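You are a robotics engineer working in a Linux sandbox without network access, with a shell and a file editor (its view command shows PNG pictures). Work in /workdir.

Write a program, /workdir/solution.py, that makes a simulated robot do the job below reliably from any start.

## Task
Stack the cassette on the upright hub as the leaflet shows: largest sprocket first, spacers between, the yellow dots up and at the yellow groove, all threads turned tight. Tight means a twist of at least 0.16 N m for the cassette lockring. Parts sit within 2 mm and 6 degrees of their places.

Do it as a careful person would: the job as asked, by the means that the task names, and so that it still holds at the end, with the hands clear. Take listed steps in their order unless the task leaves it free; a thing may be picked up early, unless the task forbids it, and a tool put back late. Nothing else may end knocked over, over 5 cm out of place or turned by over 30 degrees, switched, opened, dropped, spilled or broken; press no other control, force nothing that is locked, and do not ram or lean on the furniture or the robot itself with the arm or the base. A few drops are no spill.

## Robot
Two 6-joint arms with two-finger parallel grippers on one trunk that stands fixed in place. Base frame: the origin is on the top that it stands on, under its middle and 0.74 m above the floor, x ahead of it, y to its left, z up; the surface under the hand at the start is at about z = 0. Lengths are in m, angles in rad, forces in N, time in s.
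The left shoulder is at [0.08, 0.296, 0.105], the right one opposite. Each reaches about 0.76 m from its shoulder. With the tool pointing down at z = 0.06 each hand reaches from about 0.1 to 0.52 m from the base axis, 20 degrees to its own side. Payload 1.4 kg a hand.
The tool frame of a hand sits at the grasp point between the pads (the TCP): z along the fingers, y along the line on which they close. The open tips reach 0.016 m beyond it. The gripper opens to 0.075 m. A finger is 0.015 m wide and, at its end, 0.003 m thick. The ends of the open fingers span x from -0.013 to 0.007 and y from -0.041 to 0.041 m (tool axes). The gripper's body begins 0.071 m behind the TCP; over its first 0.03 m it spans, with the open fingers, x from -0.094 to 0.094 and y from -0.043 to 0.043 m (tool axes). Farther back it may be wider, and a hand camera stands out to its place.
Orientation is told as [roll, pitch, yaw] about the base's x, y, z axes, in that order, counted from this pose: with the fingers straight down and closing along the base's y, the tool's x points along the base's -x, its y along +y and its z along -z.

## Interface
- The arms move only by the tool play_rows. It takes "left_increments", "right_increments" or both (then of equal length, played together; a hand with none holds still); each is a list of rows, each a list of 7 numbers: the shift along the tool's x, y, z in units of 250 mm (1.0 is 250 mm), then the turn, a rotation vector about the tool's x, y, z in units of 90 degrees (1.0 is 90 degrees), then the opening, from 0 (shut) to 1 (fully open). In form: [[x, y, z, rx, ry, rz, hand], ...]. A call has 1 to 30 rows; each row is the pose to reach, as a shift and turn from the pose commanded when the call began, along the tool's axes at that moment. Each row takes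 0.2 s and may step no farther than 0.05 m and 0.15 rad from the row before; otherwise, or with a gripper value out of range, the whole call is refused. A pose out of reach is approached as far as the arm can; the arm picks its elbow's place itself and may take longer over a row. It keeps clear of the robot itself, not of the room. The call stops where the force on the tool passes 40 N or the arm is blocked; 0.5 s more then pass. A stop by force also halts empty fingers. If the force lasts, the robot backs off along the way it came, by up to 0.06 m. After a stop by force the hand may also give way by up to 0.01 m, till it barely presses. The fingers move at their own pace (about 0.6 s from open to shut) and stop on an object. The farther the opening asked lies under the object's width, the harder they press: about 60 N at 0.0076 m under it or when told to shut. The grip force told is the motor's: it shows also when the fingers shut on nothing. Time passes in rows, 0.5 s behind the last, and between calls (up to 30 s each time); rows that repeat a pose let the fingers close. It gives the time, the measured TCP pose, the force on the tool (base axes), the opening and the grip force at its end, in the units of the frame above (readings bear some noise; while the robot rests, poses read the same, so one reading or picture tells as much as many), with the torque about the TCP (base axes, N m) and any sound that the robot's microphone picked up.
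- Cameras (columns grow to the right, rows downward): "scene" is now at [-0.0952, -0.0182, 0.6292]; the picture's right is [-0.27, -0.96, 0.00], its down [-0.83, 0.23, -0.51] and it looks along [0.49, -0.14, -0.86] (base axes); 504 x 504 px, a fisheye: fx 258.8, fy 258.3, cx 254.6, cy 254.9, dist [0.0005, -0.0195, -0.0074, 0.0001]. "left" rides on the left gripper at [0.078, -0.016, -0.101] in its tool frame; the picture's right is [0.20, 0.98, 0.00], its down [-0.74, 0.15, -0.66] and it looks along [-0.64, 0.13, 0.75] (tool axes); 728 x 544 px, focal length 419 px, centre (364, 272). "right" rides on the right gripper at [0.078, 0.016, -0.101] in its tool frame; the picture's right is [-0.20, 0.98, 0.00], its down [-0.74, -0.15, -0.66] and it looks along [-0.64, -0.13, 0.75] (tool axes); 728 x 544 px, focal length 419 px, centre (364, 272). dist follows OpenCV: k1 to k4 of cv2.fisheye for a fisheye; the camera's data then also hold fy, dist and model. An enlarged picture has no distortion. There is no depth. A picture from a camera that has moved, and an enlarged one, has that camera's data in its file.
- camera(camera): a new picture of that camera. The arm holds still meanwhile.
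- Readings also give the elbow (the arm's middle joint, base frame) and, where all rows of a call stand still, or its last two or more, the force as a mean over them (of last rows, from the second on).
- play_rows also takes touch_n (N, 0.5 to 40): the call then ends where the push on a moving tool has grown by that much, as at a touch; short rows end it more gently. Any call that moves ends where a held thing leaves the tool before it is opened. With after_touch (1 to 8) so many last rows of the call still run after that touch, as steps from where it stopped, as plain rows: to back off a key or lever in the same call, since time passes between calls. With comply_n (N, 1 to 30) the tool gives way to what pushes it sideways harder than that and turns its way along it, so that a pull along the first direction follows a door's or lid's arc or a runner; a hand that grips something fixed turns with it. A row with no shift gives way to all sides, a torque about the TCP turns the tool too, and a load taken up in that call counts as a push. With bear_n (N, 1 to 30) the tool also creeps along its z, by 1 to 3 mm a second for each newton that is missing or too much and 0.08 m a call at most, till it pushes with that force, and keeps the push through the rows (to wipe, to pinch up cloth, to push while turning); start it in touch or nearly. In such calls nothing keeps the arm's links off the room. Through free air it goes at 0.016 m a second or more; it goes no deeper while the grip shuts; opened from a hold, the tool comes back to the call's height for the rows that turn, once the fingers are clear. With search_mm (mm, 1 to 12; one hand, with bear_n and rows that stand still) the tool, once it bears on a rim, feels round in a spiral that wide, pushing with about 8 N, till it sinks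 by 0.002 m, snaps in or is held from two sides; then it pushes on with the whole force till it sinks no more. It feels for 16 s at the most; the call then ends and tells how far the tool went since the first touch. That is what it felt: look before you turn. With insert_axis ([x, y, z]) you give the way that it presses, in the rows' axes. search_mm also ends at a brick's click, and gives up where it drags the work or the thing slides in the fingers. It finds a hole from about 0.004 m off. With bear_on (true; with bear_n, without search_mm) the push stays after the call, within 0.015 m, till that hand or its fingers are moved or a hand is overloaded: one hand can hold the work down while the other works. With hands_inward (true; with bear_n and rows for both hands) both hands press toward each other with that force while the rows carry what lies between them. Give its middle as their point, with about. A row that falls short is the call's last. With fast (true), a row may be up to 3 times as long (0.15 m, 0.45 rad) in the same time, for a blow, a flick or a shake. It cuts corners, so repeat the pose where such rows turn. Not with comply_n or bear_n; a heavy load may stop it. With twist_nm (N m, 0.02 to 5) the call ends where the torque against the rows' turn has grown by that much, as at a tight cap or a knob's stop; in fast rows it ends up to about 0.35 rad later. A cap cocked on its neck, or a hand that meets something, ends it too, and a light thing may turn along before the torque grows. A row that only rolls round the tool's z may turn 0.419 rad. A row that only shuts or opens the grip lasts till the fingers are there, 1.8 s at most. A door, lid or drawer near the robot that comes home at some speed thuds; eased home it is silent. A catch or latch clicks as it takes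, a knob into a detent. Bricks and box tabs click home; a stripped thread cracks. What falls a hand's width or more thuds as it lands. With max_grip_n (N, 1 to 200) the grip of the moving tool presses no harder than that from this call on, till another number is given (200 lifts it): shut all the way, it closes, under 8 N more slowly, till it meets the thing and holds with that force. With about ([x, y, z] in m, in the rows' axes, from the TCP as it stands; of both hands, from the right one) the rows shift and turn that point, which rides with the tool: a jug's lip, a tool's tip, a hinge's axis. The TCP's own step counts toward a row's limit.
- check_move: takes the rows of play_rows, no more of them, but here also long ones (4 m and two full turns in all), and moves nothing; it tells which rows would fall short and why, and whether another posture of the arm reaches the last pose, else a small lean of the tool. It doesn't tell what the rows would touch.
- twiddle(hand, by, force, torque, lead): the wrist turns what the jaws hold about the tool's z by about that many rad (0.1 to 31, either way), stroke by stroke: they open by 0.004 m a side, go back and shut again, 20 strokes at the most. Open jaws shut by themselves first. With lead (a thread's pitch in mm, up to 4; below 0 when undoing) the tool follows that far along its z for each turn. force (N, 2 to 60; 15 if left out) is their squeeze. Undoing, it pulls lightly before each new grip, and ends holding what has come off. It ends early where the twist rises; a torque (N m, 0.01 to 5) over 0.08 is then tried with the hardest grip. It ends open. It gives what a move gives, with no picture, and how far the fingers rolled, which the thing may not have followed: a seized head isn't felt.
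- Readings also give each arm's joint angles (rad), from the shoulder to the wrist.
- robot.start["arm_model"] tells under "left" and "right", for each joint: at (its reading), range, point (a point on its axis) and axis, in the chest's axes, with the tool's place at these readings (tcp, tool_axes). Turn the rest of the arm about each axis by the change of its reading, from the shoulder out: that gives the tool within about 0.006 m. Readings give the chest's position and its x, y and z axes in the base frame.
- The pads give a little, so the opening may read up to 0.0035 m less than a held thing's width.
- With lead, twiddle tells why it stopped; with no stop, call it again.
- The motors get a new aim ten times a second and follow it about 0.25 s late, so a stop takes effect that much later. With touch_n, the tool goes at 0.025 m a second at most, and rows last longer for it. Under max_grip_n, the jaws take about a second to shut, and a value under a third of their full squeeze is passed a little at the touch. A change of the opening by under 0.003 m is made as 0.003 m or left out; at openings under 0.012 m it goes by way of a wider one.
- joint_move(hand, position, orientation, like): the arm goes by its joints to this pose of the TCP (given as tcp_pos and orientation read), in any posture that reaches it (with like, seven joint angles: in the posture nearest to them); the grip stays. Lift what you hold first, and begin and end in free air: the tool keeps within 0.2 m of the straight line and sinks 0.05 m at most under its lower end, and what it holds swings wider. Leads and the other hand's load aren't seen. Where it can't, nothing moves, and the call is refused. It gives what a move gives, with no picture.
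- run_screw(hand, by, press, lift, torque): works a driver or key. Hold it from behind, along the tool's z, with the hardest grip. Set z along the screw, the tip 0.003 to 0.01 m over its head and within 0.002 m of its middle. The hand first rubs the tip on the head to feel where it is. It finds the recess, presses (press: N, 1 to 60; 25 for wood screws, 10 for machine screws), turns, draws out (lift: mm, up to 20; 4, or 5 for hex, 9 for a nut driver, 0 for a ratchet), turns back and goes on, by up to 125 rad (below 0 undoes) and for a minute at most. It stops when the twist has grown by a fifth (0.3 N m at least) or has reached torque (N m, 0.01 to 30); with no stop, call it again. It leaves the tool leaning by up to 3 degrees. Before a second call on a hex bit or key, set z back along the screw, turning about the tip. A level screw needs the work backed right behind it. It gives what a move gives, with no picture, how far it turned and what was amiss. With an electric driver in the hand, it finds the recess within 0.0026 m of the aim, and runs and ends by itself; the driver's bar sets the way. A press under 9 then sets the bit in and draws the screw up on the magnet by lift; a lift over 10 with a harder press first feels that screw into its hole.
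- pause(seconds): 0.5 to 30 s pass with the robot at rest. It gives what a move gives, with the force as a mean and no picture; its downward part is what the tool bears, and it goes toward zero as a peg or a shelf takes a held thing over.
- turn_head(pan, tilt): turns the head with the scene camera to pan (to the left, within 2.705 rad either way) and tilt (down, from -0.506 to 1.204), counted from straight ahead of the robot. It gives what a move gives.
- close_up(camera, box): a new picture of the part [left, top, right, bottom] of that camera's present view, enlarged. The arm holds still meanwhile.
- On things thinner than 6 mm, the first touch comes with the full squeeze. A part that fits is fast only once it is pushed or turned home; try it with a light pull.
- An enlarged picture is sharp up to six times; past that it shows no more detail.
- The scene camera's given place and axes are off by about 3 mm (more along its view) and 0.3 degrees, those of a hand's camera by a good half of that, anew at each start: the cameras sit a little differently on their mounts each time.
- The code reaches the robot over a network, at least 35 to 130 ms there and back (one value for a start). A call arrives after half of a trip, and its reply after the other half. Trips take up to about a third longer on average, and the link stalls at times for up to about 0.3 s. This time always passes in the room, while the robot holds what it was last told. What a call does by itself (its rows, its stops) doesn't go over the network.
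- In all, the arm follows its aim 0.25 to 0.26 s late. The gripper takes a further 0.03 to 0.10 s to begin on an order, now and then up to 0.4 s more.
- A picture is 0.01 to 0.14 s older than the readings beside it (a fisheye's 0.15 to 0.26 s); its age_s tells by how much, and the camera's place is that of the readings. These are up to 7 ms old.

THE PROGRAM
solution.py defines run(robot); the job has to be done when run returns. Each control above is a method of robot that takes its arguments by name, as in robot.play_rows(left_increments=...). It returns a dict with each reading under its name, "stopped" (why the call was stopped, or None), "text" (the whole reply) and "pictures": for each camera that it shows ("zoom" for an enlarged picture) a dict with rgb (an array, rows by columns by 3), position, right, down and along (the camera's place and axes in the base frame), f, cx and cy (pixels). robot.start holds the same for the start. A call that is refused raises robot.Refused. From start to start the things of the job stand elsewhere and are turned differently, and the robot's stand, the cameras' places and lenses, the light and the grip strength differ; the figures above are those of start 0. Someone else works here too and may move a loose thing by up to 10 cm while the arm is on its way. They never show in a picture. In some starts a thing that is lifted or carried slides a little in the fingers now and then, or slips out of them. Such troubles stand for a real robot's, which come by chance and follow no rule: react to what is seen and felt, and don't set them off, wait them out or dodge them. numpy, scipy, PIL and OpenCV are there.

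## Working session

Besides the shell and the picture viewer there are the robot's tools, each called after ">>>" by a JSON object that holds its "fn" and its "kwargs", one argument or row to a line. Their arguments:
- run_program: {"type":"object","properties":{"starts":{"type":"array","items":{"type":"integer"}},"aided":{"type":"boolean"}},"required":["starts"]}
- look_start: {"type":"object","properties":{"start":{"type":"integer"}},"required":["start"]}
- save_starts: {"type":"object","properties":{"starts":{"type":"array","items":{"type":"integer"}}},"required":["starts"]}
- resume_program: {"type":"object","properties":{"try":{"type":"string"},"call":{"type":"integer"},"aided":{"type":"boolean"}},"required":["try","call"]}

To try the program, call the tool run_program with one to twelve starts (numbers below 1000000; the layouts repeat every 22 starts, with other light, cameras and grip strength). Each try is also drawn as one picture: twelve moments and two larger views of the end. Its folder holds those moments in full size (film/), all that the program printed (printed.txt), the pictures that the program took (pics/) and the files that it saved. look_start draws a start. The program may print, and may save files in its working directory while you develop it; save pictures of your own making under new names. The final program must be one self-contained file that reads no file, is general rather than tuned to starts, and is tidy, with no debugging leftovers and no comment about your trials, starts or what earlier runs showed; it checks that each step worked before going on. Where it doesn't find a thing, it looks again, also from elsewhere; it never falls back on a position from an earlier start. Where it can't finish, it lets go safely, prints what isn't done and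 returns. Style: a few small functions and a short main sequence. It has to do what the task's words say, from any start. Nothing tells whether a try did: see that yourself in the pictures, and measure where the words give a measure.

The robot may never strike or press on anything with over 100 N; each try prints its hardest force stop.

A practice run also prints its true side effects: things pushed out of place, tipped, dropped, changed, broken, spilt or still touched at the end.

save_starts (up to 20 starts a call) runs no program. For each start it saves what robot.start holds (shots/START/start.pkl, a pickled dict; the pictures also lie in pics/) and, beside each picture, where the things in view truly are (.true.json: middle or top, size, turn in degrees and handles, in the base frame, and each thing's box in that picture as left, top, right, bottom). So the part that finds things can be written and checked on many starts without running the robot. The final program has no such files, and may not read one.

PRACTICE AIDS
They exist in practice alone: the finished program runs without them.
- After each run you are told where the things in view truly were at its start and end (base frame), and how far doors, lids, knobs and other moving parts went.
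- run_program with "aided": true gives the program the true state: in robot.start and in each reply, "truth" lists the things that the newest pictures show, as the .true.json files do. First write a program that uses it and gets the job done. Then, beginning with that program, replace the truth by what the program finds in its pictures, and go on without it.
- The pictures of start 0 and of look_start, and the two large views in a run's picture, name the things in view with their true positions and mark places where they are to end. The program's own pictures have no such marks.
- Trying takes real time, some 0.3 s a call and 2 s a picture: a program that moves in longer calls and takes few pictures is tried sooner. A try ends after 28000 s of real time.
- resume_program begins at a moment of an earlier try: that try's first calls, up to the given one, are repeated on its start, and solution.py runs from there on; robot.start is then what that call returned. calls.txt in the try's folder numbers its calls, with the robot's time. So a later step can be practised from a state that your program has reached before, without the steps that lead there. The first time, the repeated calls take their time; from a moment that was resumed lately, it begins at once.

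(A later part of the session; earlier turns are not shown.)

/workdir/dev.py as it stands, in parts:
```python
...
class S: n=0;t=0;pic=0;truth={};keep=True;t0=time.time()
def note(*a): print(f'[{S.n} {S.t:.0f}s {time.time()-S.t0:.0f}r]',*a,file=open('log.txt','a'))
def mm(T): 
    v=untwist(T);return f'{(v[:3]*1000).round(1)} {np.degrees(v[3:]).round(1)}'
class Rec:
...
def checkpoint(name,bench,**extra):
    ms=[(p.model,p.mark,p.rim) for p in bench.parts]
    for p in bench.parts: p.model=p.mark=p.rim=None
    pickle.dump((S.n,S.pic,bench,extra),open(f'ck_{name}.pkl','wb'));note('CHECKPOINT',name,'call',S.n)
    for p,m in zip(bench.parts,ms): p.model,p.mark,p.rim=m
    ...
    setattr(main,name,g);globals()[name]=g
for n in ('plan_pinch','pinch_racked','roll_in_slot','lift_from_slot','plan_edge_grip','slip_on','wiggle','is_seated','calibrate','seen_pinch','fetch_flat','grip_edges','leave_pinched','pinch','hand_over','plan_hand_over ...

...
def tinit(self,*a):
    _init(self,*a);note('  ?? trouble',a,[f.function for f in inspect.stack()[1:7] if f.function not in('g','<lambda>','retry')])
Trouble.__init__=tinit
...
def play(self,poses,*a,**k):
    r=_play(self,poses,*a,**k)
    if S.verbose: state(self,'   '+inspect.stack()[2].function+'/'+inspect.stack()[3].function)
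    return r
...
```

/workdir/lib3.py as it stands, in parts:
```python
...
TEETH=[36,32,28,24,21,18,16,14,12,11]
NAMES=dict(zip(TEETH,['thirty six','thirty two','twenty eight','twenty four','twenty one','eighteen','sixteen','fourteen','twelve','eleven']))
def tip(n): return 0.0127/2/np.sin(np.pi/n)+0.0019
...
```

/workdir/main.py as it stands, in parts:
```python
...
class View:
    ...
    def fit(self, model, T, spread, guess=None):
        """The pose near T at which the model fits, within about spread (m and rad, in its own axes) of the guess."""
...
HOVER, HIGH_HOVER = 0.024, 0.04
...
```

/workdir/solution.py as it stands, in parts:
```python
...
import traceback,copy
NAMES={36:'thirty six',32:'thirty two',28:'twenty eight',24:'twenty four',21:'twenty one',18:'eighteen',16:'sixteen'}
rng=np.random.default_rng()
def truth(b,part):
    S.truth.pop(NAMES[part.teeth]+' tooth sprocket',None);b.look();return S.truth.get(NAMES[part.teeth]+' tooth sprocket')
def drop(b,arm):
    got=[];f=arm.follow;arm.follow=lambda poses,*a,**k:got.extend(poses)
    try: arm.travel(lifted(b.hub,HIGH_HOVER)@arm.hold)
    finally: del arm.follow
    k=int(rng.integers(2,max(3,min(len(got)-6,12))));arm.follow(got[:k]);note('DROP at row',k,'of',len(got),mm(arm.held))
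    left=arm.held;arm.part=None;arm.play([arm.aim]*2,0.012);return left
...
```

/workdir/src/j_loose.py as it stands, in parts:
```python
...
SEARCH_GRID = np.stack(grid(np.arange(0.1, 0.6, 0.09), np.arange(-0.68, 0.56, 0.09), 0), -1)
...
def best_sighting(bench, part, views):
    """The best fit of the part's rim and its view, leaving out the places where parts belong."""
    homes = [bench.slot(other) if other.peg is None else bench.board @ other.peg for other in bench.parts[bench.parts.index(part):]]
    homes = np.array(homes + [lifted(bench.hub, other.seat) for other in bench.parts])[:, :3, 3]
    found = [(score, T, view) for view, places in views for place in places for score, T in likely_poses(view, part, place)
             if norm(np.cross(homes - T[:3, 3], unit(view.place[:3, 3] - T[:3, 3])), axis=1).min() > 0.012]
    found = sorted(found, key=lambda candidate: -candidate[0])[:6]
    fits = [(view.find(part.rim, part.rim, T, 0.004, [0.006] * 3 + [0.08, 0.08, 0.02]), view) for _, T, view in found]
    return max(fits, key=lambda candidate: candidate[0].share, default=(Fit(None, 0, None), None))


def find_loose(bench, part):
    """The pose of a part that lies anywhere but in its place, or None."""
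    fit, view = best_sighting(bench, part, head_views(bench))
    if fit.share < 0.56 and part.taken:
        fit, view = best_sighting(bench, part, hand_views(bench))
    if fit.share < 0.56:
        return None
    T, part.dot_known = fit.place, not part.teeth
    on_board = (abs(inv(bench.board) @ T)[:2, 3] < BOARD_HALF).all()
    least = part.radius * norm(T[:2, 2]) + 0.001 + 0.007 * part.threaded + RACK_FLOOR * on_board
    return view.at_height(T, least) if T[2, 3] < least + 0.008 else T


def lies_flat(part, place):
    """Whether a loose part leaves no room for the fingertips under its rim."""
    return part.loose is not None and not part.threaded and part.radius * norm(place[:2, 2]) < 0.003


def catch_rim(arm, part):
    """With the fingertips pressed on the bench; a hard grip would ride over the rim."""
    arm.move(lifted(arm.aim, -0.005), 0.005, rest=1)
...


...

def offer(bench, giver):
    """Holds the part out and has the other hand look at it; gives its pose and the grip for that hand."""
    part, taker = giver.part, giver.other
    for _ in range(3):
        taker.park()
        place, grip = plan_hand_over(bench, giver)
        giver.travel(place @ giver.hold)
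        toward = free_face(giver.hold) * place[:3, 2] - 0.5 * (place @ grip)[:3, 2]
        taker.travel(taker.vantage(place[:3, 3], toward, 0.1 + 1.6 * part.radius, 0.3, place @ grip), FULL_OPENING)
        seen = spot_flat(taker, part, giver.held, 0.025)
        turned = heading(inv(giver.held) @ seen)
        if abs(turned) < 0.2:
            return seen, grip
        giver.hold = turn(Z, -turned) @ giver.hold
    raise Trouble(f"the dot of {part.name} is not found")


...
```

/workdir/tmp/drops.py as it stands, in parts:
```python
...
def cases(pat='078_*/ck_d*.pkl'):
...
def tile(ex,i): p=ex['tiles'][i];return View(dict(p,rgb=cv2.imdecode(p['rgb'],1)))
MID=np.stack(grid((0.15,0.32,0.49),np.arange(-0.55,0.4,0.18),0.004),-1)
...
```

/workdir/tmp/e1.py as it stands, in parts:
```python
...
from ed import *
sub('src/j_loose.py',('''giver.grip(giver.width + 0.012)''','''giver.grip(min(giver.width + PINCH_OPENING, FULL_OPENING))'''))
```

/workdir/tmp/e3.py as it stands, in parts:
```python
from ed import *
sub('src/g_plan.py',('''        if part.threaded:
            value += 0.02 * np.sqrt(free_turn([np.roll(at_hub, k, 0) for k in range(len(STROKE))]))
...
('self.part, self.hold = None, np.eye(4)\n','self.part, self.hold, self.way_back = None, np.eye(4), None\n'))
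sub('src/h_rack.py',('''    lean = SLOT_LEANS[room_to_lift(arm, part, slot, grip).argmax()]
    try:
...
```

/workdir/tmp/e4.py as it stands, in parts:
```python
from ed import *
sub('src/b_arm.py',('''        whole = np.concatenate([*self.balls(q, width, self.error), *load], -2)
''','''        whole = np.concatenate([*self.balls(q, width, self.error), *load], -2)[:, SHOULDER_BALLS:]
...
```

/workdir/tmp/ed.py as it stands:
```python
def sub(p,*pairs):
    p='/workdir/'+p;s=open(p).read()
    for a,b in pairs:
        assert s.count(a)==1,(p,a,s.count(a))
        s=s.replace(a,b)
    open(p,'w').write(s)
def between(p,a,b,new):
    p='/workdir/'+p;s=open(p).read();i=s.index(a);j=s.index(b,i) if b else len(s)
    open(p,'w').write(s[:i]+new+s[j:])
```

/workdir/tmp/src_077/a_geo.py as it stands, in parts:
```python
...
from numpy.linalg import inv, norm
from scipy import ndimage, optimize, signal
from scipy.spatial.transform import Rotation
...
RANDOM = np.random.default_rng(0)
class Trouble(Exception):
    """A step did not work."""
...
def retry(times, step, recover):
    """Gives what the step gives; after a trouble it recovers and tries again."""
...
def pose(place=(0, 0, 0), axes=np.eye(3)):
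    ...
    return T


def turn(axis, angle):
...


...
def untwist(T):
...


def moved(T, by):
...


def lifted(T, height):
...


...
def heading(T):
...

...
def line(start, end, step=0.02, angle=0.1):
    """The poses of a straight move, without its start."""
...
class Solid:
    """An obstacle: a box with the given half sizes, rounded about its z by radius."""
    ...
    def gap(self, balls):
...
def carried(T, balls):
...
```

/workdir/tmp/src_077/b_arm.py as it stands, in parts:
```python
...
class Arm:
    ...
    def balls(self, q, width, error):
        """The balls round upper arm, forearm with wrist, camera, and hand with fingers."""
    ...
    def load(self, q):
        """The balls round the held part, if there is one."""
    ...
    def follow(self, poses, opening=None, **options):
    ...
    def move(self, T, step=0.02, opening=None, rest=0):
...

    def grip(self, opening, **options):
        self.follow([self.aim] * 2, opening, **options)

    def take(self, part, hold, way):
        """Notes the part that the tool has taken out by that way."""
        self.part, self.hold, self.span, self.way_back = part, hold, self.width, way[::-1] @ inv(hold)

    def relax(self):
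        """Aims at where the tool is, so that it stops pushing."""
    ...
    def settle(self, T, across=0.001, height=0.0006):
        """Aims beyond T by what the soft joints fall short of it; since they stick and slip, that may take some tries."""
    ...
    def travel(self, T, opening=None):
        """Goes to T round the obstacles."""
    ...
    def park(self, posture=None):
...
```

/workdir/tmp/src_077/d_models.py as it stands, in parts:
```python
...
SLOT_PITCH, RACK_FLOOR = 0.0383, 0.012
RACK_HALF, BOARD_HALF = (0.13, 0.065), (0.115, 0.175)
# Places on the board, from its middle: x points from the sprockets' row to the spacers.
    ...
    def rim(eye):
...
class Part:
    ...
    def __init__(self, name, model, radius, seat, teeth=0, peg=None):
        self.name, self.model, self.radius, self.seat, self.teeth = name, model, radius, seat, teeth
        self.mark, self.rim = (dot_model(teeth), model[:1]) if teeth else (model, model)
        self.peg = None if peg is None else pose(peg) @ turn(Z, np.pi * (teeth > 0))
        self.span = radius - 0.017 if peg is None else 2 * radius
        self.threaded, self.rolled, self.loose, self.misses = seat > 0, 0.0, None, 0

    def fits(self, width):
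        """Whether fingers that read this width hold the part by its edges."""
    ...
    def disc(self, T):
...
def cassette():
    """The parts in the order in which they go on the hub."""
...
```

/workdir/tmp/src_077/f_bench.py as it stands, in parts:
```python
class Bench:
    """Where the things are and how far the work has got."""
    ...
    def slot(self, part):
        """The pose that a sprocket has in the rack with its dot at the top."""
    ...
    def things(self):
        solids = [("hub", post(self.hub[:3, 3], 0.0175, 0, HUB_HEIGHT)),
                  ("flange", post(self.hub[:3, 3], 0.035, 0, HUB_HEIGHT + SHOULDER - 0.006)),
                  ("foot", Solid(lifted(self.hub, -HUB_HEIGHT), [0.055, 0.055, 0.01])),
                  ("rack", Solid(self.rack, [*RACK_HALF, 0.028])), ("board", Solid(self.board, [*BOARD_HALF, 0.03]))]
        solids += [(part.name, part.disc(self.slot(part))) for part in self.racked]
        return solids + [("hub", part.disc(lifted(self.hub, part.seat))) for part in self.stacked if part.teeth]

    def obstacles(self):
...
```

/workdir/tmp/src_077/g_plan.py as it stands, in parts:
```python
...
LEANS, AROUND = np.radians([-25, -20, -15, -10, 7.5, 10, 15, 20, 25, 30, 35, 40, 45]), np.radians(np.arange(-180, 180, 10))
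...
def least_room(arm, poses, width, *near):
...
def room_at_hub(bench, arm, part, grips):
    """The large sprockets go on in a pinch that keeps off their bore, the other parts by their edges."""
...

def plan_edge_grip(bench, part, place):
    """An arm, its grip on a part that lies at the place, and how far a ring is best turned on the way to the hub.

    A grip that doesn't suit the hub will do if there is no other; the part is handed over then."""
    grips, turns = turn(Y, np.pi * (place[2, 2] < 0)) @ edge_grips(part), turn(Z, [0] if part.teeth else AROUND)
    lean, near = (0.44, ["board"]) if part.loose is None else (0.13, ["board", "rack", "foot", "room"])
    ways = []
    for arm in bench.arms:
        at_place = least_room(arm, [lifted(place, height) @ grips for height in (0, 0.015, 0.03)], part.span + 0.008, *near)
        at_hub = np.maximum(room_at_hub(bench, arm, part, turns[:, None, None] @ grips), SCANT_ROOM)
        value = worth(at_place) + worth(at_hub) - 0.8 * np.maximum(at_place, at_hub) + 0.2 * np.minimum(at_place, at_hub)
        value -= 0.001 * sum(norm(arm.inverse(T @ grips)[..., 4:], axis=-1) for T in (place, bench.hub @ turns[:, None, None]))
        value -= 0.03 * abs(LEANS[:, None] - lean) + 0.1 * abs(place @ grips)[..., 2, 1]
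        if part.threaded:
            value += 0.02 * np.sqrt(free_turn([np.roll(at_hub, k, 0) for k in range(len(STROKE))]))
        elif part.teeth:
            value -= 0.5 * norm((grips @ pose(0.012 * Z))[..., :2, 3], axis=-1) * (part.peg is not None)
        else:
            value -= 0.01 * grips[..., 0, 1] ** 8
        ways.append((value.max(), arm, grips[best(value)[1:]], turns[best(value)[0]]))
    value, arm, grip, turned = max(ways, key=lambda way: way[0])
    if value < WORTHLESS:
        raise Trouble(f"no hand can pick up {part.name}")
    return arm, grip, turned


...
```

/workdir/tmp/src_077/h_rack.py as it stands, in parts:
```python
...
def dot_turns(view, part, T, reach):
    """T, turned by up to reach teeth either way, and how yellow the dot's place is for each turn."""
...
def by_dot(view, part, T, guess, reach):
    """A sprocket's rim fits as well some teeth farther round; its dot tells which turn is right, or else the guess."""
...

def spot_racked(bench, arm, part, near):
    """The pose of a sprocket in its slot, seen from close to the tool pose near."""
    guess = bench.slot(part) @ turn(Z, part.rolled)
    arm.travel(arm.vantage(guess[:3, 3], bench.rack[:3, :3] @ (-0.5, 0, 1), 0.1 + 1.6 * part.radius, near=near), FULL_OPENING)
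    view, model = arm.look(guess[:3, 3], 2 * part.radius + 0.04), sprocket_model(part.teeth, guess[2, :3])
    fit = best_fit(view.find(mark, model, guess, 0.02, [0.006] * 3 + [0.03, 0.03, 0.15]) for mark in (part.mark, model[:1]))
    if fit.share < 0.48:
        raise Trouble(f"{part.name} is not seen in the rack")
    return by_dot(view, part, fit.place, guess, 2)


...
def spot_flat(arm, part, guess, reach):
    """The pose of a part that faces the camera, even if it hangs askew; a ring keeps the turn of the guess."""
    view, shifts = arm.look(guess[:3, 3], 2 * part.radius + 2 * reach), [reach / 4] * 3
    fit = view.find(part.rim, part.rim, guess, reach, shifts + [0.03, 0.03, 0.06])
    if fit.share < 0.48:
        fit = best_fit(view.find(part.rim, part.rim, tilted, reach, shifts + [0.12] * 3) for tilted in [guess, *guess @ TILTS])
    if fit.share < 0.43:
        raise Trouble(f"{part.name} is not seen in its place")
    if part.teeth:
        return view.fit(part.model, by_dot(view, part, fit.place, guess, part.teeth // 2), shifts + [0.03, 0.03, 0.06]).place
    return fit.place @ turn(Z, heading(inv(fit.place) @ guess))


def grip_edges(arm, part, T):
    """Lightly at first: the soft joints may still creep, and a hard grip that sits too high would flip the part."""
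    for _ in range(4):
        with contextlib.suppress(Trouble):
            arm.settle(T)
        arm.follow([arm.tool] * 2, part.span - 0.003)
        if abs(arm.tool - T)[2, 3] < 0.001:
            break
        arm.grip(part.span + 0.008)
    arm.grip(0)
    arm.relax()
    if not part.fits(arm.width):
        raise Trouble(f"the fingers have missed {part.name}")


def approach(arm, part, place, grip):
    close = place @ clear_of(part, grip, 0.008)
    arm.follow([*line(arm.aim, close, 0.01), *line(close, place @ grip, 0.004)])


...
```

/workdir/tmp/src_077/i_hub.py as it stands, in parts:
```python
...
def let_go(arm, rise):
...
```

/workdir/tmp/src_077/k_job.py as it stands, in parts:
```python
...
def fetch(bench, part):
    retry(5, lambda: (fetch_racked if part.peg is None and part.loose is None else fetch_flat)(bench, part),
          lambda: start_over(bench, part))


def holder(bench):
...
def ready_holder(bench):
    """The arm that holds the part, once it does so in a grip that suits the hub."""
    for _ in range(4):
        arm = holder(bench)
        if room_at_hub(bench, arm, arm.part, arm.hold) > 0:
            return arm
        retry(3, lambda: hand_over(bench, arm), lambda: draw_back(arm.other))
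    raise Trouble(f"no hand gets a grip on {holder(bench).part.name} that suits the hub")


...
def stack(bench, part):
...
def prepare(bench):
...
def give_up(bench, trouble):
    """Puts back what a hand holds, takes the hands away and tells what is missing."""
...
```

```bash
cd /workdir && python3 - <<'E'
import sys; sys.path.insert(0,'tmp')
from ed import *
sub('src/a_geo.py',('from scipy import ndimage, optimize, signal','from scipy import fft, ndimage, optimize'))
sub('src/b_arm.py',('''    def grip(self, opening, **options):
        self.follow([self.aim] * 2, opening, **options)
''','''    def grip(self, opening):
        self.follow([self.aim] * 2, opening, max_grip_n=200)
'''),('''way[::-1] @ inv(hold)
''','''way[::-1] @ inv(hold)
        part.taken, part.loose = True, None
'''))
sub('src/d_models.py',('''        self.threaded, self.rolled, self.loose, self.misses = seat > 0, 0.0, None, 0
''','''        self.threaded, self.rolled, self.misses = seat > 0, 0.0, 0
        self.taken, self.loose, self.dot_known = False, None, True
'''))
sub('src/f_bench.py',('''for part in self.racked]
''','''for part in self.racked]
        solids += [(part.name, part.disc(part.loose)) for part in self.parts if part.loose is not None]
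'''))
sub('src/g_plan.py',('''    lean, near = (0.44, ["board"]) if part.loose is None else (0.13, ["board", "rack", "foot", "room"])
''','''    near = ["board"] if part.loose is None else ["board", "rack", "foot", "room", part.name]
    off_lean = 0.1 * abs(LEANS - 0.7) if lies_flat(part, place) else 0.03 * abs(LEANS - 0.44)
'''),('''        value -= 0.03 * abs(LEANS[:, None] - lean) + 0.1''','''        value -= off_lean[:, None] + 0.1'''),
('''def plan_edge_grip(''','''def lies_flat(part, place):
    """Whether a loose part leaves no room for the fingertips under its rim."""
    return part.loose is not None and not part.threaded and part.radius * norm(place[:2, 2]) < 0.003


def plan_edge_grip('''))
between('src/j_loose.py','def lies_flat(','def offer(','''def catch_rim(arm, part, T):
    """Grips with the fingertips pressed on the bench, and softly, since a hard grip would ride over the rim."""
    arm.move(lifted(T, 0.008), 0.01)
    arm.settle(lifted(T, 0.008))
    arm.move(lifted(arm.aim, -0.012), 0.005, rest=1)
    arm.follow([arm.aim] * 6, 0, max_grip_n=25)
    if not part.fits(arm.width):
        raise Trouble(f"the fingers have missed {part.name}")


def prop_on_rack(bench, arm, part, place, grip):
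    """A grip on the very rim doesn't last, but it serves to lay a large sprocket with one side on the rack."""
    ends = moved(place, RANDOM.uniform(-0.3, 0.3, (20000, 3)) * (1, 1, 0))
    discs = carried(ends, np.array([(0, 0, 0, part.radius)]))
    on_edge = abs(Solid(bench.rack, [*RACK_HALF, 1]).gap(discs) + 0.024) < 0.004
    ends, on_rails = ends[on_edge], Solid(bench.rack, [*RAILS_HALF, 1]).gap(discs[on_edge]) < 0
    ways = lifted(place + np.multiply.outer(np.arange(5) / 4, ends - place), 0.044)
    rooms = [solid.gap(carried(ways, part.balls())) for name, solid in bench.obstacles() if name != part.name]
    room = np.minimum(np.min(rooms, (0, 1)), least_room(arm, ways @ grip, part.span + 0.01, part.name))
    chosen = np.argmax(np.minimum(room, 0.004) - 0.01 * norm((ends - place)[:, :3, 3], axis=1))
    down = lifted(ends[chosen], max((0.032 if on_rails[chosen] else 0.016) - place[2, 3], 0))
    catch_rim(arm, part, place @ grip)
    arm.follow(np.array([lifted(place, 0.02), ways[0, 0], *line(*ways[::4, chosen], 0.045), down, down]) @ grip)
    let_go(arm, 0.02)


''')
sub('src/d_models.py',('RACK_HALF, BOARD_HALF = (0.13, 0.065), (0.115, 0.175)','RACK_HALF, RAILS_HALF, BOARD_HALF = (0.13, 0.065), (0.125, 0.037), (0.115, 0.175)'))
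sub('src/h_rack.py',('''def spot_racked(''','''def by_face(view, part, T):
    """For a sprocket that may lie either way up: where no dot shows, it is taken to be on the other face."""
    facing = T @ turn(Y, np.pi * ((inv(T) @ view.place)[2, 3] < 0))
    turns, yellow = dot_turns(view, part, facing, part.teeth // 2)
    part.dot_known = yellow.max() > np.median(yellow) + 0.08
    return turns[yellow.argmax()] if part.dot_known else facing @ turn(Y, np.pi)


def spot_racked('''),
('''        return view.fit(part.model, by_dot(view, part, fit.place, guess, part.teeth // 2), shifts + [0.03, 0.03, 0.06]).place
''','''        T = by_dot(view, part, fit.place, guess, part.teeth // 2) if part.dot_known else by_face(view, part, fit.place)
        return view.fit(part.model, T, shifts + [0.03, 0.03, 0.06]).place
'''),
('''    approach(arm, part, place, grip)
    grip_edges(arm, part, place @ grip)
    way =''','''    if not lies_flat(part, place):
        approach(arm, part, place, grip)
        grip_edges(arm, part, place @ grip)
    elif part.peg is None:
        prop_on_rack(bench, arm, part, place, grip)
        raise Trouble(f"{part.name} lies too flat for a firm grip")
    else:
        catch_rim(arm, part, place @ grip)
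    way ='''))
sub('src/j_loose.py',('''    T, part.dot_known = fit.place, not part.teeth
''','''    T = by_face(view, part, fit.place) if part.teeth else fit.place
'''),('''        turned = heading(inv(giver.held) @ seen)
        if abs(turned) < 0.2:
            return seen, grip
        giver.hold = turn(Z, -turned) @ giver.hold
''','''        turned = pose(axes=(inv(seen) @ giver.held)[:3, :3])
        if norm(untwist(turned)) < 0.2:
            return seen, grip
        giver.hold = turned @ giver.hold
'''),('''    for _ in range(3):
        taker.park()''','''    for _ in range(4):
        taker.park()'''))
sub('src/k_job.py',('''    retry(5, lambda: (fetch_racked''','''    retry(10 if part.taken else 5, lambda: (fetch_racked'''),
('''        if room_at_hub(bench, arm, arm.part, arm.hold) > 0:''','''        if arm.part.dot_known and room_at_hub(bench, arm, arm.part, arm.hold) > 0:'''))
E
python3 build.py; cat > tmp/t_tumble.py <<'E'
from drops import *
import time
for k,(name,b,part,ex) in enumerate(cases()):
    if k%2!=int(sys.argv[1]): continue
    for x,q in zip(b.parts,cassette()): x.__dict__.update(q.__dict__)
    t0=time.time();c=np.array(ex['truth']['centre'])
    views=[(tile(ex,i),SEARCH_GRID[norm(SEARCH_GRID-m,axis=1)<0.105]) for i,m in enumerate(MID)]
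    f,v=best_sighting(b,part,views);turns,yellow=dot_turns(v,part,f.place,part.teeth//2)
    print(name,'share',round(f.share,2),'err',((f.place[:3,3]-c)*1000).round(),'tilt',round(np.degrees(np.arccos(f.place[2,2]))),ex['truth']['tilt'],'yellow',round(yellow.max()-np.median(yellow),2),round(time.time()-t0,1))
E
cd tmp; (python3 t_tumble.py 0 > o0 2>&1 & python3 t_tumble.py 1 > o1 2>&1; wait); sort o0 o1
```

```text
440 32 share 0.39 err [ 32.  42. -51.] tilt 26 122 yellow 0.04 10.4
440 36 share 0.44 err [  -1. -637.   48.] tilt 42 179 yellow 0.0 11.3
441 28 share 0.62 err [-2.  3. -7.] tilt 4 4 yellow 0.03 8.9
441 32 share 0.87 err [-2.  3. -5.] tilt 14 13 yellow 0.11 10.1
441 36 share 0.76 err [-3.  3. -5.] tilt 14 166 yellow 0.03 11.2
442 28 share 0.69 err [ 4.  3. -8.] tilt 11 11 yellow 0.16 8.5
442 32 share 0.63 err [ 2.  3. -6.] tilt 5 5 yellow 0.15 9.7
442 36 share 0.54 err [ 1.  3. -6.] tilt 1 0 yellow 0.01 11.5
444 36 share 0.8 err [-5.  5. -5.] tilt 0 0 yellow 0.16 11.2
445 28 share 0.79 err [ 9. -0. -5.] tilt 12 12 yellow 0.13 8.7
445 32 share 0.75 err [ 8. -0. -4.] tilt 14 14 yellow 0.15 10.0
445 36 share 0.71 err [ 8. -0. -4.] tilt 14 166 yellow 0.04 11.1
447 32 share 0.91 err [ 3.  4. -3.] tilt 0 0 yellow 0.16 10.3
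447 36 share 0.8 err [ 2.  3. -3.] tilt 12 12 yellow 0.16 11.7
448 28 share 0.82 err [-1. -2. -0.] tilt 15 14 yellow 0.09 9.2
448 32 share 0.47 err [101. -76. -18.] tilt 2 180 yellow 0.05 10.4
448 36 share 0.89 err [-1. -2.  0.] tilt 5 5 yellow 0.09 11.3
450 28 share 0.91 err [ 7.  1. -3.] tilt 2 179 yellow 0.0 9.4
450 32 share 0.98 err [ 6.  2. -0.] tilt 5 175 yellow 0.0 10.2
452 28 share 0.43 err [ 36. 146. -27.] tilt 9 138 yellow 0.01 9.1
452 32 share 0.45 err [ 58. 136. -36.] tilt 8 66 yellow 0.03 10.9
452 36 share 0.77 err [1. 5. 0.] tilt 12 168 yellow 0.03 11.9
454 28 share 0.48 err [109. 109. -46.] tilt 7 130 yellow 0.06 8.8
454 32 share 0.72 err [ 1. -2. -2.] tilt 12 168 yellow 0.03 10.6
454 36 share 0.64 err [ 0. -3. -0.] tilt 15 165 yellow 0.05 11.6
```

```bash
cd /workdir && python3 - <<'E'
import sys; sys.path.insert(0,'tmp')
from ed import *
sub('src/j_loose.py',('''    homes = [bench.slot(other) if other.peg is None else bench.board @ other.peg for other in bench.parts[bench.parts.index(part):]]
''','''    homes = [bench.board @ other.peg for other in bench.parts[bench.parts.index(part):] if other.peg is not None]
    homes += [bench.slot(part)] if part in bench.racked else []
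'''))
sub('dev.py',("'feel_rim','stroke'","'catch_rim','prop_on_rack','feel_rim','stroke'"))
E
python3 build.py; cat > tmp/sol_drop.py <<'E'
import sys; sys.path.insert(0,'/workdir')
from dev import *
import traceback,json
CFG=json.load(open('/workdir/tmp/drop.json'))
NAMES={36:'thirty six',32:'thirty two',28:'twenty eight',24:'twenty four',21:'twenty one',18:'eighteen',16:'sixteen',14:'fourteen',12:'twelve',11:'eleven'}
rng=np.random.default_rng();T0=time.time()
_fetch=main.fetch;done=set()
def fetch(b,part):
    _fetch(b,part);i=b.parts.index(part)
    if i in CFG['drop'] and i not in done:
        done.add(i);arm=holder(b);got=[];arm.follow=lambda poses,*a,**k:got.extend(poses)
        try: arm.travel(lifted(b.hub,HIGH_HOVER)@arm.hold)
        except Trouble: pass
        finally: del arm.follow
        k=int(rng.integers(0,max(2,min(len(got)-6,9))))
        if k: arm.follow(got[:k])
        note('DROP',part.name,'row',k,'of',len(got),mm(arm.held));arm.part=None;arm.play([arm.aim]*2,arm.width+0.012);raise Dropped
main.fetch=fetch
_fl=main.find_loose
def fl(b,part):
    r=_fl(b,part);t=S.truth.get(NAMES.get(part.teeth,'')+' tooth sprocket')
    note('LOOSE',None if r is None else ((r[:3,3]*1000).round(),round(np.degrees(np.arccos(r[2,2])))),'dot',part.dot_known,t and (t['centre'],t['tilt']));checkpoint(f'l{S.n}',b);return r
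main.find_loose=fl
def run(robot):
    b=Bench(Rec(robot));S.keep=False
    try:
        prepare(b)
        for part in b.parts[:CFG['last']+1]:
            if time.time()-T0>CFG['limit']: break
            checkpoint(str(b.parts.index(part)),b);stack(b,part)
    except Exception as e:
        note('TROUBLE',repr(e),[(x.name,x.lineno) for x in traceback.extract_tb(e.__traceback__) if x.name not in('g','<lambda>','retry')][1:]);checkpoint('end',b);give_up(b,e)
E
echo '{"drop":[0,1,2],"last":2,"limit":900}' > tmp/drop.json; cp tmp/sol_drop.py solution.py; python3 -c "import solution"; cat > tmp/sumd.sh <<'E'
for r in /workdir/runs/$1*; do echo == $(basename $r); grep -h "DROP\|LOOSE\|TROUBLE\|STACKED\|!!\|??\|hand_over\|prop_on" $r/log.txt | grep -v "torque grew" | sed -E 's/^\[([0-9]+) [^]]*\]/\1/; s/ tooth sprocket/T/; s/play_rows stopped in//; s/; the commanded.*//; s/(hand_over|prop_on_rack) ([a-z]+) .* w /\1 \2 w /; s/array//g' | uniq -f1 | cut -c1-${2:-140}; done
E
```

```text
(no output)
```

>>> {"fn": "run_program", "kwargs": {
  "starts": [462,463,466,467,469,470,472,476],
  "aided": true
}}

```text
start 462: the program ran to its end; ended at 474 s after 266 calls; force stops 0; side effects: none; picture: runs/079_start462/film.png
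truly, at the start (base frame, m): thirty six tooth sprocket middle [0.486, 0.287, 0.086], turned 95.0 degrees; thirty two tooth sprocket middle [0.448, 0.283, 0.078], turned 95.0 degrees; sprocket spacer middle [0.42, -0.158, 0.027], turned -95.0 degrees; twenty eight tooth sprocket middle [0.41, 0.28, 0.07], turned 95.0 degrees; sprocket spacer middle [0.414, -0.229, 0.027], turned -95.0 degrees; twenty four tooth sprocket middle [0.372, 0.277, 0.062], turned 95.0 degrees; sprocket spacer middle [0.408, -0.301, 0.027], turned -95.0 degrees; twenty one tooth sprocket middle [0.333, 0.274, 0.056], turned 95.0 degrees; sprocket spacer middle [0.402, -0.373, 0.027], turned -95.0 degrees; eighteen tooth sprocket middle [0.295, 0.27, 0.05], turned 95.0 degrees; sixteen tooth sprocket middle [0.257, 0.267, 0.046], turned 95.0 degrees; fourteen tooth sprocket middle [0.273, -0.086, 0.025], turned -95.0 degrees; sprocket spacer middle [0.341, -0.26, 0.027], turned -95.0 degrees; twelve tooth sprocket middle [0.266, -0.175, 0.025], turned -95.0 degrees; sprocket spacer middle [0.335, -0.331, 0.027], turned -95.0 degrees; eleven tooth sprocket middle [0.259, -0.26, 0.026], turned -95.0 degrees
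truly, at the end (base frame, m): thirty six tooth sprocket middle [0.31, 0.065, 0.126], turned -91.0 degrees; thirty two tooth sprocket middle [0.31, 0.065, 0.13], turned -90.0 degrees; twenty eight tooth sprocket middle [0.41, 0.28, 0.07], turned 95.0 degrees; twenty four tooth sprocket middle [0.372, 0.277, 0.062], turned 95.0 degrees; twenty one tooth sprocket middle [0.333, 0.273, 0.057], turned 95.0 degrees; eighteen tooth sprocket middle [0.295, 0.27, 0.051], turned 95.0 degrees; sixteen tooth sprocket middle [0.257, 0.267, 0.047], turned 95.0 degrees; fourteen tooth sprocket middle [0.273, -0.086, 0.025], turned -95.0 degrees; twelve tooth sprocket middle [0.266, -0.175, 0.025], turned -95.0 degrees; eleven tooth sprocket middle [0.259, -0.26, 0.026], turned -95.0 degrees; cassette lockring middle [0.252, -0.345, 0.025], turned -95.0 degrees

start 463: the program ran to its end; ended at 1357 s after 534 calls; force stops 0; side effects: none; picture: runs/079_start463/film.png
truly, at the start (base frame, m): thirty six tooth sprocket middle [0.319, -0.04, 0.086], turned 94.0 degrees; thirty two tooth sprocket middle [0.281, -0.043, 0.078], turned 94.0 degrees; twenty eight tooth sprocket middle [0.243, -0.046, 0.07], turned 94.0 degrees; sprocket spacer middle [0.35, -0.448, 0.027], turned -81.0 degrees; twenty four tooth sprocket middle [0.204, -0.049, 0.062], turned 94.0 degrees; twenty one tooth sprocket middle [0.166, -0.052, 0.056], turned 94.0 degrees; sprocket spacer middle [0.372, -0.59, 0.027], turned -81.0 degrees; eighteen tooth sprocket middle [0.128, -0.055, 0.05], turned 94.0 degrees; sixteen tooth sprocket middle [0.09, -0.058, 0.046], turned 94.0 degrees; sprocket spacer middle [0.276, -0.423, 0.027], turned -81.0 degrees; fourteen tooth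 sprocket middle [0.18, -0.34, 0.025], turned -81.0 degrees; sprocket spacer middle [0.286, -0.494, 0.027], turned -81.0 degrees; twelve tooth sprocket middle [0.194, -0.429, 0.025], turned -81.0 degrees; sprocket spacer middle [0.297, -0.565, 0.027], turned -81.0 degrees; eleven tooth sprocket middle [0.206, -0.513, 0.026], turned -81.0 degrees; cassette lockring middle [0.219, -0.597, 0.025], turned -81.0 degrees
truly, at the end (base frame, m): thirty six tooth sprocket middle [0.28, 0.045, 0.063], turned 159.0 degrees; sprocket spacer middle [0.329, -0.306, 0.027], turned -81.0 degrees; thirty two tooth sprocket middle [0.277, -0.044, 0.078], turned 94.0 degrees; sprocket spacer middle [0.339, -0.377, 0.027], turned -81.0 degrees; twenty eight tooth sprocket middle [0.243, -0.046, 0.07], turned 94.0 degrees; twenty four tooth sprocket middle [0.204, -0.049, 0.062], turned 94.0 degrees; twenty one tooth sprocket middle [0.166, -0.053, 0.057], turned 94.0 degrees; eighteen tooth sprocket middle [0.128, -0.056, 0.051], turned 94.0 degrees; sixteen tooth sprocket middle [0.09, -0.059, 0.047], turned 94.0 degrees; fourteen tooth sprocket middle [0.18, -0.34, 0.025], turned -81.0 degrees; sprocket board middle [0.204, -0.049, 0.014], turned -86.0 degrees; small pedal bearing middle [0.225, 0.219, 0.023], turned -90.0 degrees; amber reflector middle [0.35, 0.223, 0.039], turned -90.0 degrees; dust cap middle [0.285, 0.245, 0.022], turned -90.0 degrees; large pedal bearing middle [0.225, 0.275, 0.023], turned -90.0 degrees; bronze sleeve middle [0.35, 0.275, 0.053], turned -90.0 degrees
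Stopped: the 36 tooth sprocket is not seen in the rack. Not done: the 36 tooth sprocket and all that comes after it.

start 466: the program ran to its end; ended at 1358 s after 578 calls; force stops 0; side effects: none; picture: runs/079_start466/film.png
truly, at the start (base frame, m): thirty six tooth sprocket middle [0.39, -0.043, 0.086], turned 59.0 degrees; sprocket spacer middle [0.343, -0.355, 0.027], turned -92.0 degrees; thirty two tooth sprocket middle [0.357, -0.023, 0.078], turned 59.0 degrees; sprocket spacer middle [0.34, -0.427, 0.027], turned -92.0 degrees; twenty eight tooth sprocket middle [0.324, -0.003, 0.07], turned 59.0 degrees; sprocket spacer middle [0.337, -0.499, 0.027], turned -92.0 degrees; twenty four tooth sprocket middle [0.291, 0.016, 0.062], turned 59.0 degrees; sprocket spacer middle [0.334, -0.571, 0.027], turned -92.0 degrees; twenty one tooth sprocket middle [0.258, 0.036, 0.056], turned 59.0 degrees; sprocket spacer middle [0.332, -0.643, 0.027], turned -92.0 degrees; eighteen tooth sprocket middle [0.225, 0.056, 0.05], turned 59.0 degrees; sprocket spacer middle [0.272, -0.388, 0.027], turned -92.0 degrees; sixteen tooth sprocket middle [0.193, 0.075, 0.046], turned 59.0 degrees; sprocket spacer middle [0.269, -0.46, 0.027], turned -92.0 degrees; fourteen tooth sprocket middle [0.191, -0.361, 0.025], turned -92.0 degrees; sprocket spacer middle [0.266, -0.532, 0.027], turned -92.0 degrees
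truly, at the end (base frame, m): thirty six tooth sprocket middle [0.384, -0.039, 0.065], turned 10.0 degrees; sprocket spacer middle [0.343, -0.355, 0.027], turned -92.0 degrees; thirty two tooth sprocket middle [0.354, -0.021, 0.078], turned 59.0 degrees; twenty eight tooth sprocket middle [0.324, -0.004, 0.07], turned 59.0 degrees; twenty four tooth sprocket middle [0.291, 0.016, 0.062], turned 59.0 degrees; twenty one tooth sprocket middle [0.257, 0.035, 0.057], turned 59.0 degrees; eighteen tooth sprocket middle [0.225, 0.055, 0.051], turned 59.0 degrees; sixteen tooth sprocket middle [0.193, 0.075, 0.047], turned 59.0 degrees; fourteen tooth sprocket middle [0.191, -0.361, 0.025], turned -92.0 degrees; twelve tooth sprocket middle [0.187, -0.451, 0.025], turned -92.0 degrees; eleven tooth sprocket middle [0.184, -0.536, 0.026], turned -92.0 degrees; sprocket board middle [0.291, 0.017, 0.014], turned -121.0 degrees; bronze sleeve middle [0.35, 0.275, 0.053], turned -90.0 degrees; red pedal body middle [0.425, 0.275, 0.06], turned -90.0 degrees; dust cap middle [0.285, 0.245, 0.022], turned -90.0 degrees; right pedal board middle [0.33, 0.275, 0.021], turned -90.0 degrees
Stopped: the 36 tooth sprocket is not seen in the rack. Not done: the 36 tooth sprocket and all that comes after it.

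start 467: the program ran to its end; ended at 1722 s after 848 calls; force stops 0; side effects: none; picture: runs/079_start467/film.png
truly, at the start (base frame, m): thirty six tooth sprocket middle [0.415, 0.208, 0.086], turned 118.0 degrees; sprocket spacer middle [0.354, -0.196, 0.027], turned -84.0 degrees; thirty two tooth sprocket middle [0.381, 0.19, 0.078], turned 118.0 degrees; sprocket spacer middle [0.361, -0.268, 0.027], turned -84.0 degrees; twenty eight tooth sprocket middle [0.347, 0.172, 0.07], turned 118.0 degrees; sprocket spacer middle [0.368, -0.339, 0.027], turned -84.0 degrees; twenty four tooth sprocket middle [0.314, 0.154, 0.062], turned 118.0 degrees; sprocket spacer middle [0.375, -0.411, 0.027], turned -84.0 degrees; twenty one tooth sprocket middle [0.279, 0.136, 0.056], turned 118.0 degrees; sprocket spacer middle [0.382, -0.483, 0.027], turned -84.0 degrees; eighteen tooth sprocket middle [0.246, 0.118, 0.05], turned 118.0 degrees; sprocket spacer middle [0.288, -0.239, 0.027], turned -84.0 degrees; sixteen tooth sprocket middle [0.212, 0.1, 0.046], turned 118.0 degrees; fourteen tooth sprocket middle [0.204, -0.223, 0.025], turned -84.0 degrees; twelve tooth sprocket middle [0.213, -0.312, 0.025], turned -84.0 degrees; sprocket spacer middle [0.309, -0.454, 0.027], turned -84.0 degrees
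truly, at the end (base frame, m): thirty six tooth sprocket middle [0.31, -0.085, 0.126], turned -90.0 degrees; sprocket spacer middle [0.353, -0.196, 0.027], turned -84.0 degrees; thirty two tooth sprocket middle [0.414, 0.091, 0.042], turned 140.0 degrees; twenty eight tooth sprocket middle [0.344, 0.171, 0.07], turned 118.0 degrees; twenty four tooth sprocket middle [0.314, 0.154, 0.062], turned 118.0 degrees; twenty one tooth sprocket middle [0.279, 0.136, 0.057], turned 118.0 degrees; eighteen tooth sprocket middle [0.246, 0.118, 0.051], turned 118.0 degrees; sprocket spacer middle [0.31, -0.085, 0.128], turned 26.0 degrees; sixteen tooth sprocket middle [0.212, 0.1, 0.047], turned 118.0 degrees; fourteen tooth sprocket middle [0.203, -0.223, 0.025], turned -84.0 degrees; twelve tooth sprocket middle [0.212, -0.313, 0.025], turned -84.0 degrees; eleven tooth sprocket middle [0.221, -0.397, 0.026], turned -84.0 degrees; cassette lockring middle [0.23, -0.482, 0.025], turned -84.0 degrees; sprocket board middle [0.313, 0.154, 0.014], turned -62.0 degrees; amber reflector middle [0.35, 0.323, 0.039], turned -90.0 degrees; small pedal bearing middle [0.225, 0.319, 0.023], turned -90.0 degrees
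Stopped: the 32 tooth sprocket is not seen in the rack. Not done: the 32 tooth sprocket and all that comes after it.

start 469: the program ran to its end; ended at 798 s after 546 calls; force stops 0; side effects: none; picture: runs/079_start469/film.png
truly, at the start (base frame, m): thirty six tooth sprocket middle [0.424, 0.043, 0.086], turned 102.0 degrees; sprocket spacer middle [0.34, -0.311, 0.027], turned -91.0 degrees; thirty two tooth sprocket middle [0.387, 0.035, 0.078], turned 102.0 degrees; sprocket spacer middle [0.339, -0.383, 0.027], turned -91.0 degrees; twenty eight tooth sprocket middle [0.349, 0.027, 0.07], turned 102.0 degrees; sprocket spacer middle [0.338, -0.455, 0.027], turned -91.0 degrees; twenty four tooth sprocket middle [0.312, 0.019, 0.062], turned 102.0 degrees; twenty one tooth sprocket middle [0.274, 0.011, 0.056], turned 102.0 degrees; eighteen tooth sprocket middle [0.237, 0.003, 0.05], turned 102.0 degrees; sixteen tooth sprocket middle [0.2, -0.005, 0.046], turned 102.0 degrees; fourteen tooth sprocket middle [0.188, -0.321, 0.025], turned -91.0 degrees; eleven tooth sprocket middle [0.186, -0.496, 0.026], turned -91.0 degrees; cassette lockring middle [0.184, -0.581, 0.025], turned -91.0 degrees; red pedal body middle [0.425, 0.275, 0.06], turned -90.0 degrees; bronze sleeve middle [0.35, 0.275, 0.053], turned -90.0 degrees; amber reflector middle [0.35, 0.327, 0.039], turned -90.0 degrees
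truly, at the end (base frame, m): thirty six tooth sprocket middle [0.31, -0.185, 0.126], turned -90.0 degrees; sprocket spacer middle [0.34, -0.311, 0.027], turned -91.0 degrees; thirty two tooth sprocket middle [0.379, -0.105, 0.006], turned 50.0 degrees; twenty eight tooth sprocket middle [0.35, 0.027, 0.07], turned 102.0 degrees; twenty four tooth sprocket middle [0.312, 0.019, 0.062], turned 102.0 degrees; twenty one tooth sprocket middle [0.274, 0.01, 0.057], turned 102.0 degrees; eighteen tooth sprocket middle [0.237, 0.002, 0.051], turned 102.0 degrees; sixteen tooth sprocket middle [0.2, -0.005, 0.047], turned 102.0 degrees; fourteen tooth sprocket middle [0.188, -0.321, 0.025], turned -91.0 degrees; twelve tooth sprocket middle [0.187, -0.411, 0.025], turned -91.0 degrees; eleven tooth sprocket middle [0.186, -0.496, 0.026], turned -91.0 degrees; cassette lockring middle [0.184, -0.581, 0.025], turned -91.0 degrees
Stopped: no hand can pick up the 32 tooth sprocket. Not done: the 32 tooth sprocket and all that comes after it.

start 470: the program ran to its end; ended at 1339 s after 529 calls; force stops 0; side effects: none; picture: runs/079_start470/film.png
truly, at the start (base frame, m): thirty six tooth sprocket middle [0.409, 0.187, 0.086], turned 119.0 degrees; sprocket spacer middle [0.397, -0.246, 0.027], turned -103.0 degrees; thirty two tooth sprocket middle [0.375, 0.168, 0.078], turned 119.0 degrees; sprocket spacer middle [0.381, -0.317, 0.027], turned -103.0 degrees; twenty eight tooth sprocket middle [0.342, 0.149, 0.07], turned 119.0 degrees; sprocket spacer middle [0.365, -0.387, 0.027], turned -103.0 degrees; twenty four tooth sprocket middle [0.309, 0.131, 0.062], turned 119.0 degrees; sprocket spacer middle [0.349, -0.457, 0.027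], turned -103.0 degrees; twenty one tooth sprocket middle [0.275, 0.112, 0.056], turned 119.0 degrees; eighteen tooth sprocket middle [0.241, 0.093, 0.05], turned 119.0 degrees; sixteen tooth sprocket middle [0.208, 0.074, 0.046], turned 119.0 degrees; fourteen tooth sprocket middle [0.246, -0.224, 0.025], turned -103.0 degrees; twelve tooth sprocket middle [0.226, -0.312, 0.025], turned -103.0 degrees; cassette lockring middle [0.189, -0.478, 0.025], turned -103.0 degrees; amber reflector middle [0.35, 0.323, 0.039], turned -90.0 degrees; red pedal body middle [0.425, 0.375, 0.06], turned -90.0 degrees
truly, at the end (base frame, m): thirty six tooth sprocket middle [0.42, 0.146, 0.067], turned 113.0 degrees; thirty two tooth sprocket middle [0.372, 0.166, 0.078], turned 119.0 degrees; twenty eight tooth sprocket middle [0.342, 0.15, 0.07], turned 119.0 degrees; twenty four tooth sprocket middle [0.309, 0.131, 0.062], turned 119.0 degrees; twenty one tooth sprocket middle [0.275, 0.111, 0.057], turned 119.0 degrees; eighteen tooth sprocket middle [0.242, 0.093, 0.051], turned 119.0 degrees; sixteen tooth sprocket middle [0.209, 0.074, 0.047], turned 119.0 degrees; fourteen tooth sprocket middle [0.246, -0.224, 0.025], turned -103.0 degrees; twelve tooth sprocket middle [0.226, -0.312, 0.025], turned -103.0 degrees; eleven tooth sprocket middle [0.208, -0.395, 0.026], turned -103.0 degrees; cassette lockring middle [0.189, -0.478, 0.025], turned -103.0 degrees; sprocket board middle [0.308, 0.13, 0.014], turned -61.0 degrees; amber reflector middle [0.35, 0.323, 0.039], turned -90.0 degrees; small pedal bearing middle [0.225, 0.319, 0.023], turned -90.0 degrees; dust cap middle [0.285, 0.345, 0.022], turned -90.0 degrees; bronze sleeve middle [0.35, 0.375, 0.053], turned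 -90.0 degrees
Stopped: the 36 tooth sprocket is not seen in the rack. Not done: the 36 tooth sprocket and all that comes after it.

start 472: the program ran to its end; ended at 1344 s after 530 calls; force stops 0; side effects: none; picture: runs/079_start472/film.png
truly, at the start (base frame, m): thirty six tooth sprocket middle [0.313, 0.044, 0.086], turned 102.0 degrees; sprocket spacer middle [0.329, -0.344, 0.027], turned -91.0 degrees; thirty two tooth sprocket middle [0.275, 0.036, 0.078], turned 102.0 degrees; sprocket spacer middle [0.328, -0.416, 0.027], turned -91.0 degrees; twenty eight tooth sprocket middle [0.238, 0.029, 0.07], turned 102.0 degrees; sprocket spacer middle [0.327, -0.488, 0.027], turned -91.0 degrees; twenty four tooth sprocket middle [0.201, 0.021, 0.062], turned 102.0 degrees; sprocket spacer middle [0.326, -0.56, 0.027], turned -91.0 degrees; twenty one tooth sprocket middle [0.162, 0.013, 0.056], turned 102.0 degrees; sprocket spacer middle [0.325, -0.632, 0.027], turned -91.0 degrees; eighteen tooth sprocket middle [0.125, 0.005, 0.05], turned 102.0 degrees; sprocket spacer middle [0.259, -0.38, 0.027], turned -91.0 degrees; sixteen tooth sprocket middle [0.088, -0.003, 0.046], turned 102.0 degrees; sprocket spacer middle [0.258, -0.452, 0.027], turned -91.0 degrees; fourteen tooth sprocket middle [0.177, -0.354, 0.025], turned -91.0 degrees; sprocket spacer middle [0.257, -0.524, 0.027], turned -91.0 degrees
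truly, at the end (base frame, m): thirty six tooth sprocket middle [0.33, 0.03, 0.051], turned 66.0 degrees; thirty two tooth sprocket middle [0.272, 0.035, 0.078], turned 102.0 degrees; twenty eight tooth sprocket middle [0.238, 0.029, 0.07], turned 102.0 degrees; twenty four tooth sprocket middle [0.201, 0.021, 0.062], turned 102.0 degrees; twenty one tooth sprocket middle [0.163, 0.012, 0.057], turned 102.0 degrees; eighteen tooth sprocket middle [0.125, 0.005, 0.051], turned 102.0 degrees; sixteen tooth sprocket middle [0.088, -0.003, 0.047], turned 102.0 degrees; fourteen tooth sprocket middle [0.177, -0.354, 0.025], turned -91.0 degrees; twelve tooth sprocket middle [0.176, -0.444, 0.025], turned -91.0 degrees; eleven tooth sprocket middle [0.175, -0.529, 0.026], turned -91.0 degrees; amber reflector middle [0.35, 0.223, 0.039], turned -90.0 degrees; sprocket board middle [0.2, 0.021, 0.014], turned -78.0 degrees; dust cap middle [0.285, 0.245, 0.022], turned -90.0 degrees; bronze sleeve middle [0.35, 0.275, 0.053], turned -90.0 degrees; red pedal body middle [0.425, 0.275, 0.06], turned -90.0 degrees; right pedal board middle [0.33, 0.275, 0.021], turned -90.0 degrees
Stopped: the 36 tooth sprocket is not seen in its place. Not done: the 36 tooth sprocket and all that comes after it.

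start 476: the program ran to its end; ended at 243 s after 115 calls; force stops 0; side effects: none; picture: runs/079_start476/film.png
truly, at the start (base frame, m): thirty six tooth sprocket middle [0.377, 0.1, 0.086], turned 88.0 degrees; sprocket spacer middle [0.429, -0.277, 0.027], turned -106.0 degrees; thirty two tooth sprocket middle [0.339, 0.102, 0.078], turned 88.0 degrees; sprocket spacer middle [0.41, -0.347, 0.027], turned -106.0 degrees; twenty eight tooth sprocket middle [0.301, 0.103, 0.07], turned 88.0 degrees; sprocket spacer middle [0.39, -0.416, 0.027], turned -106.0 degrees; twenty four tooth sprocket middle [0.262, 0.104, 0.062], turned 88.0 degrees; sprocket spacer middle [0.37, -0.485, 0.027], turned -106.0 degrees; twenty one tooth sprocket middle [0.223, 0.105, 0.056], turned 88.0 degrees; eighteen tooth sprocket middle [0.185, 0.106, 0.05], turned 88.0 degrees; sprocket spacer middle [0.352, -0.293, 0.027], turned -106.0 degrees; sixteen tooth sprocket middle [0.147, 0.108, 0.046], turned 88.0 degrees; sprocket spacer middle [0.332, -0.362, 0.027], turned -106.0 degrees; fourteen tooth sprocket middle [0.28, -0.248, 0.025], turned -106.0 degrees; sprocket spacer middle [0.313, -0.432, 0.027], turned -106.0 degrees; twelve tooth sprocket middle [0.255, -0.334, 0.025], turned -106.0 degrees
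truly, at the end (base frame, m): thirty six tooth sprocket middle [0.331, -0.282, 0.03], turned -110.0 degrees; sprocket spacer middle [0.429, -0.277, 0.027], turned -106.0 degrees; thirty two tooth sprocket middle [0.335, 0.102, 0.078], turned 88.0 degrees; twenty eight tooth sprocket middle [0.301, 0.102, 0.07], turned 88.0 degrees; twenty four tooth sprocket middle [0.263, 0.104, 0.062], turned 88.0 degrees; twenty one tooth sprocket middle [0.225, 0.105, 0.056], turned 88.0 degrees; eighteen tooth sprocket middle [0.184, 0.106, 0.05], turned 88.0 degrees; sprocket spacer middle [0.352, -0.292, 0.027], turned -106.0 degrees; sixteen tooth sprocket middle [0.148, 0.108, 0.047], turned 88.0 degrees; fourteen tooth sprocket middle [0.28, -0.247, 0.025], turned -106.0 degrees; twelve tooth sprocket middle [0.255, -0.334, 0.025], turned -106.0 degrees; spacer board middle [0.313, -0.394, 0.015], turned -106.0 degrees; cassette leaflet middle [0.598, -0.149, 0.133], turned -88.0 degrees; sprocket board middle [0.261, 0.104, 0.014], turned -92.0 degrees
Stopped: the left arm was held up. Not done: the 36 tooth sprocket and all that comes after it.
```

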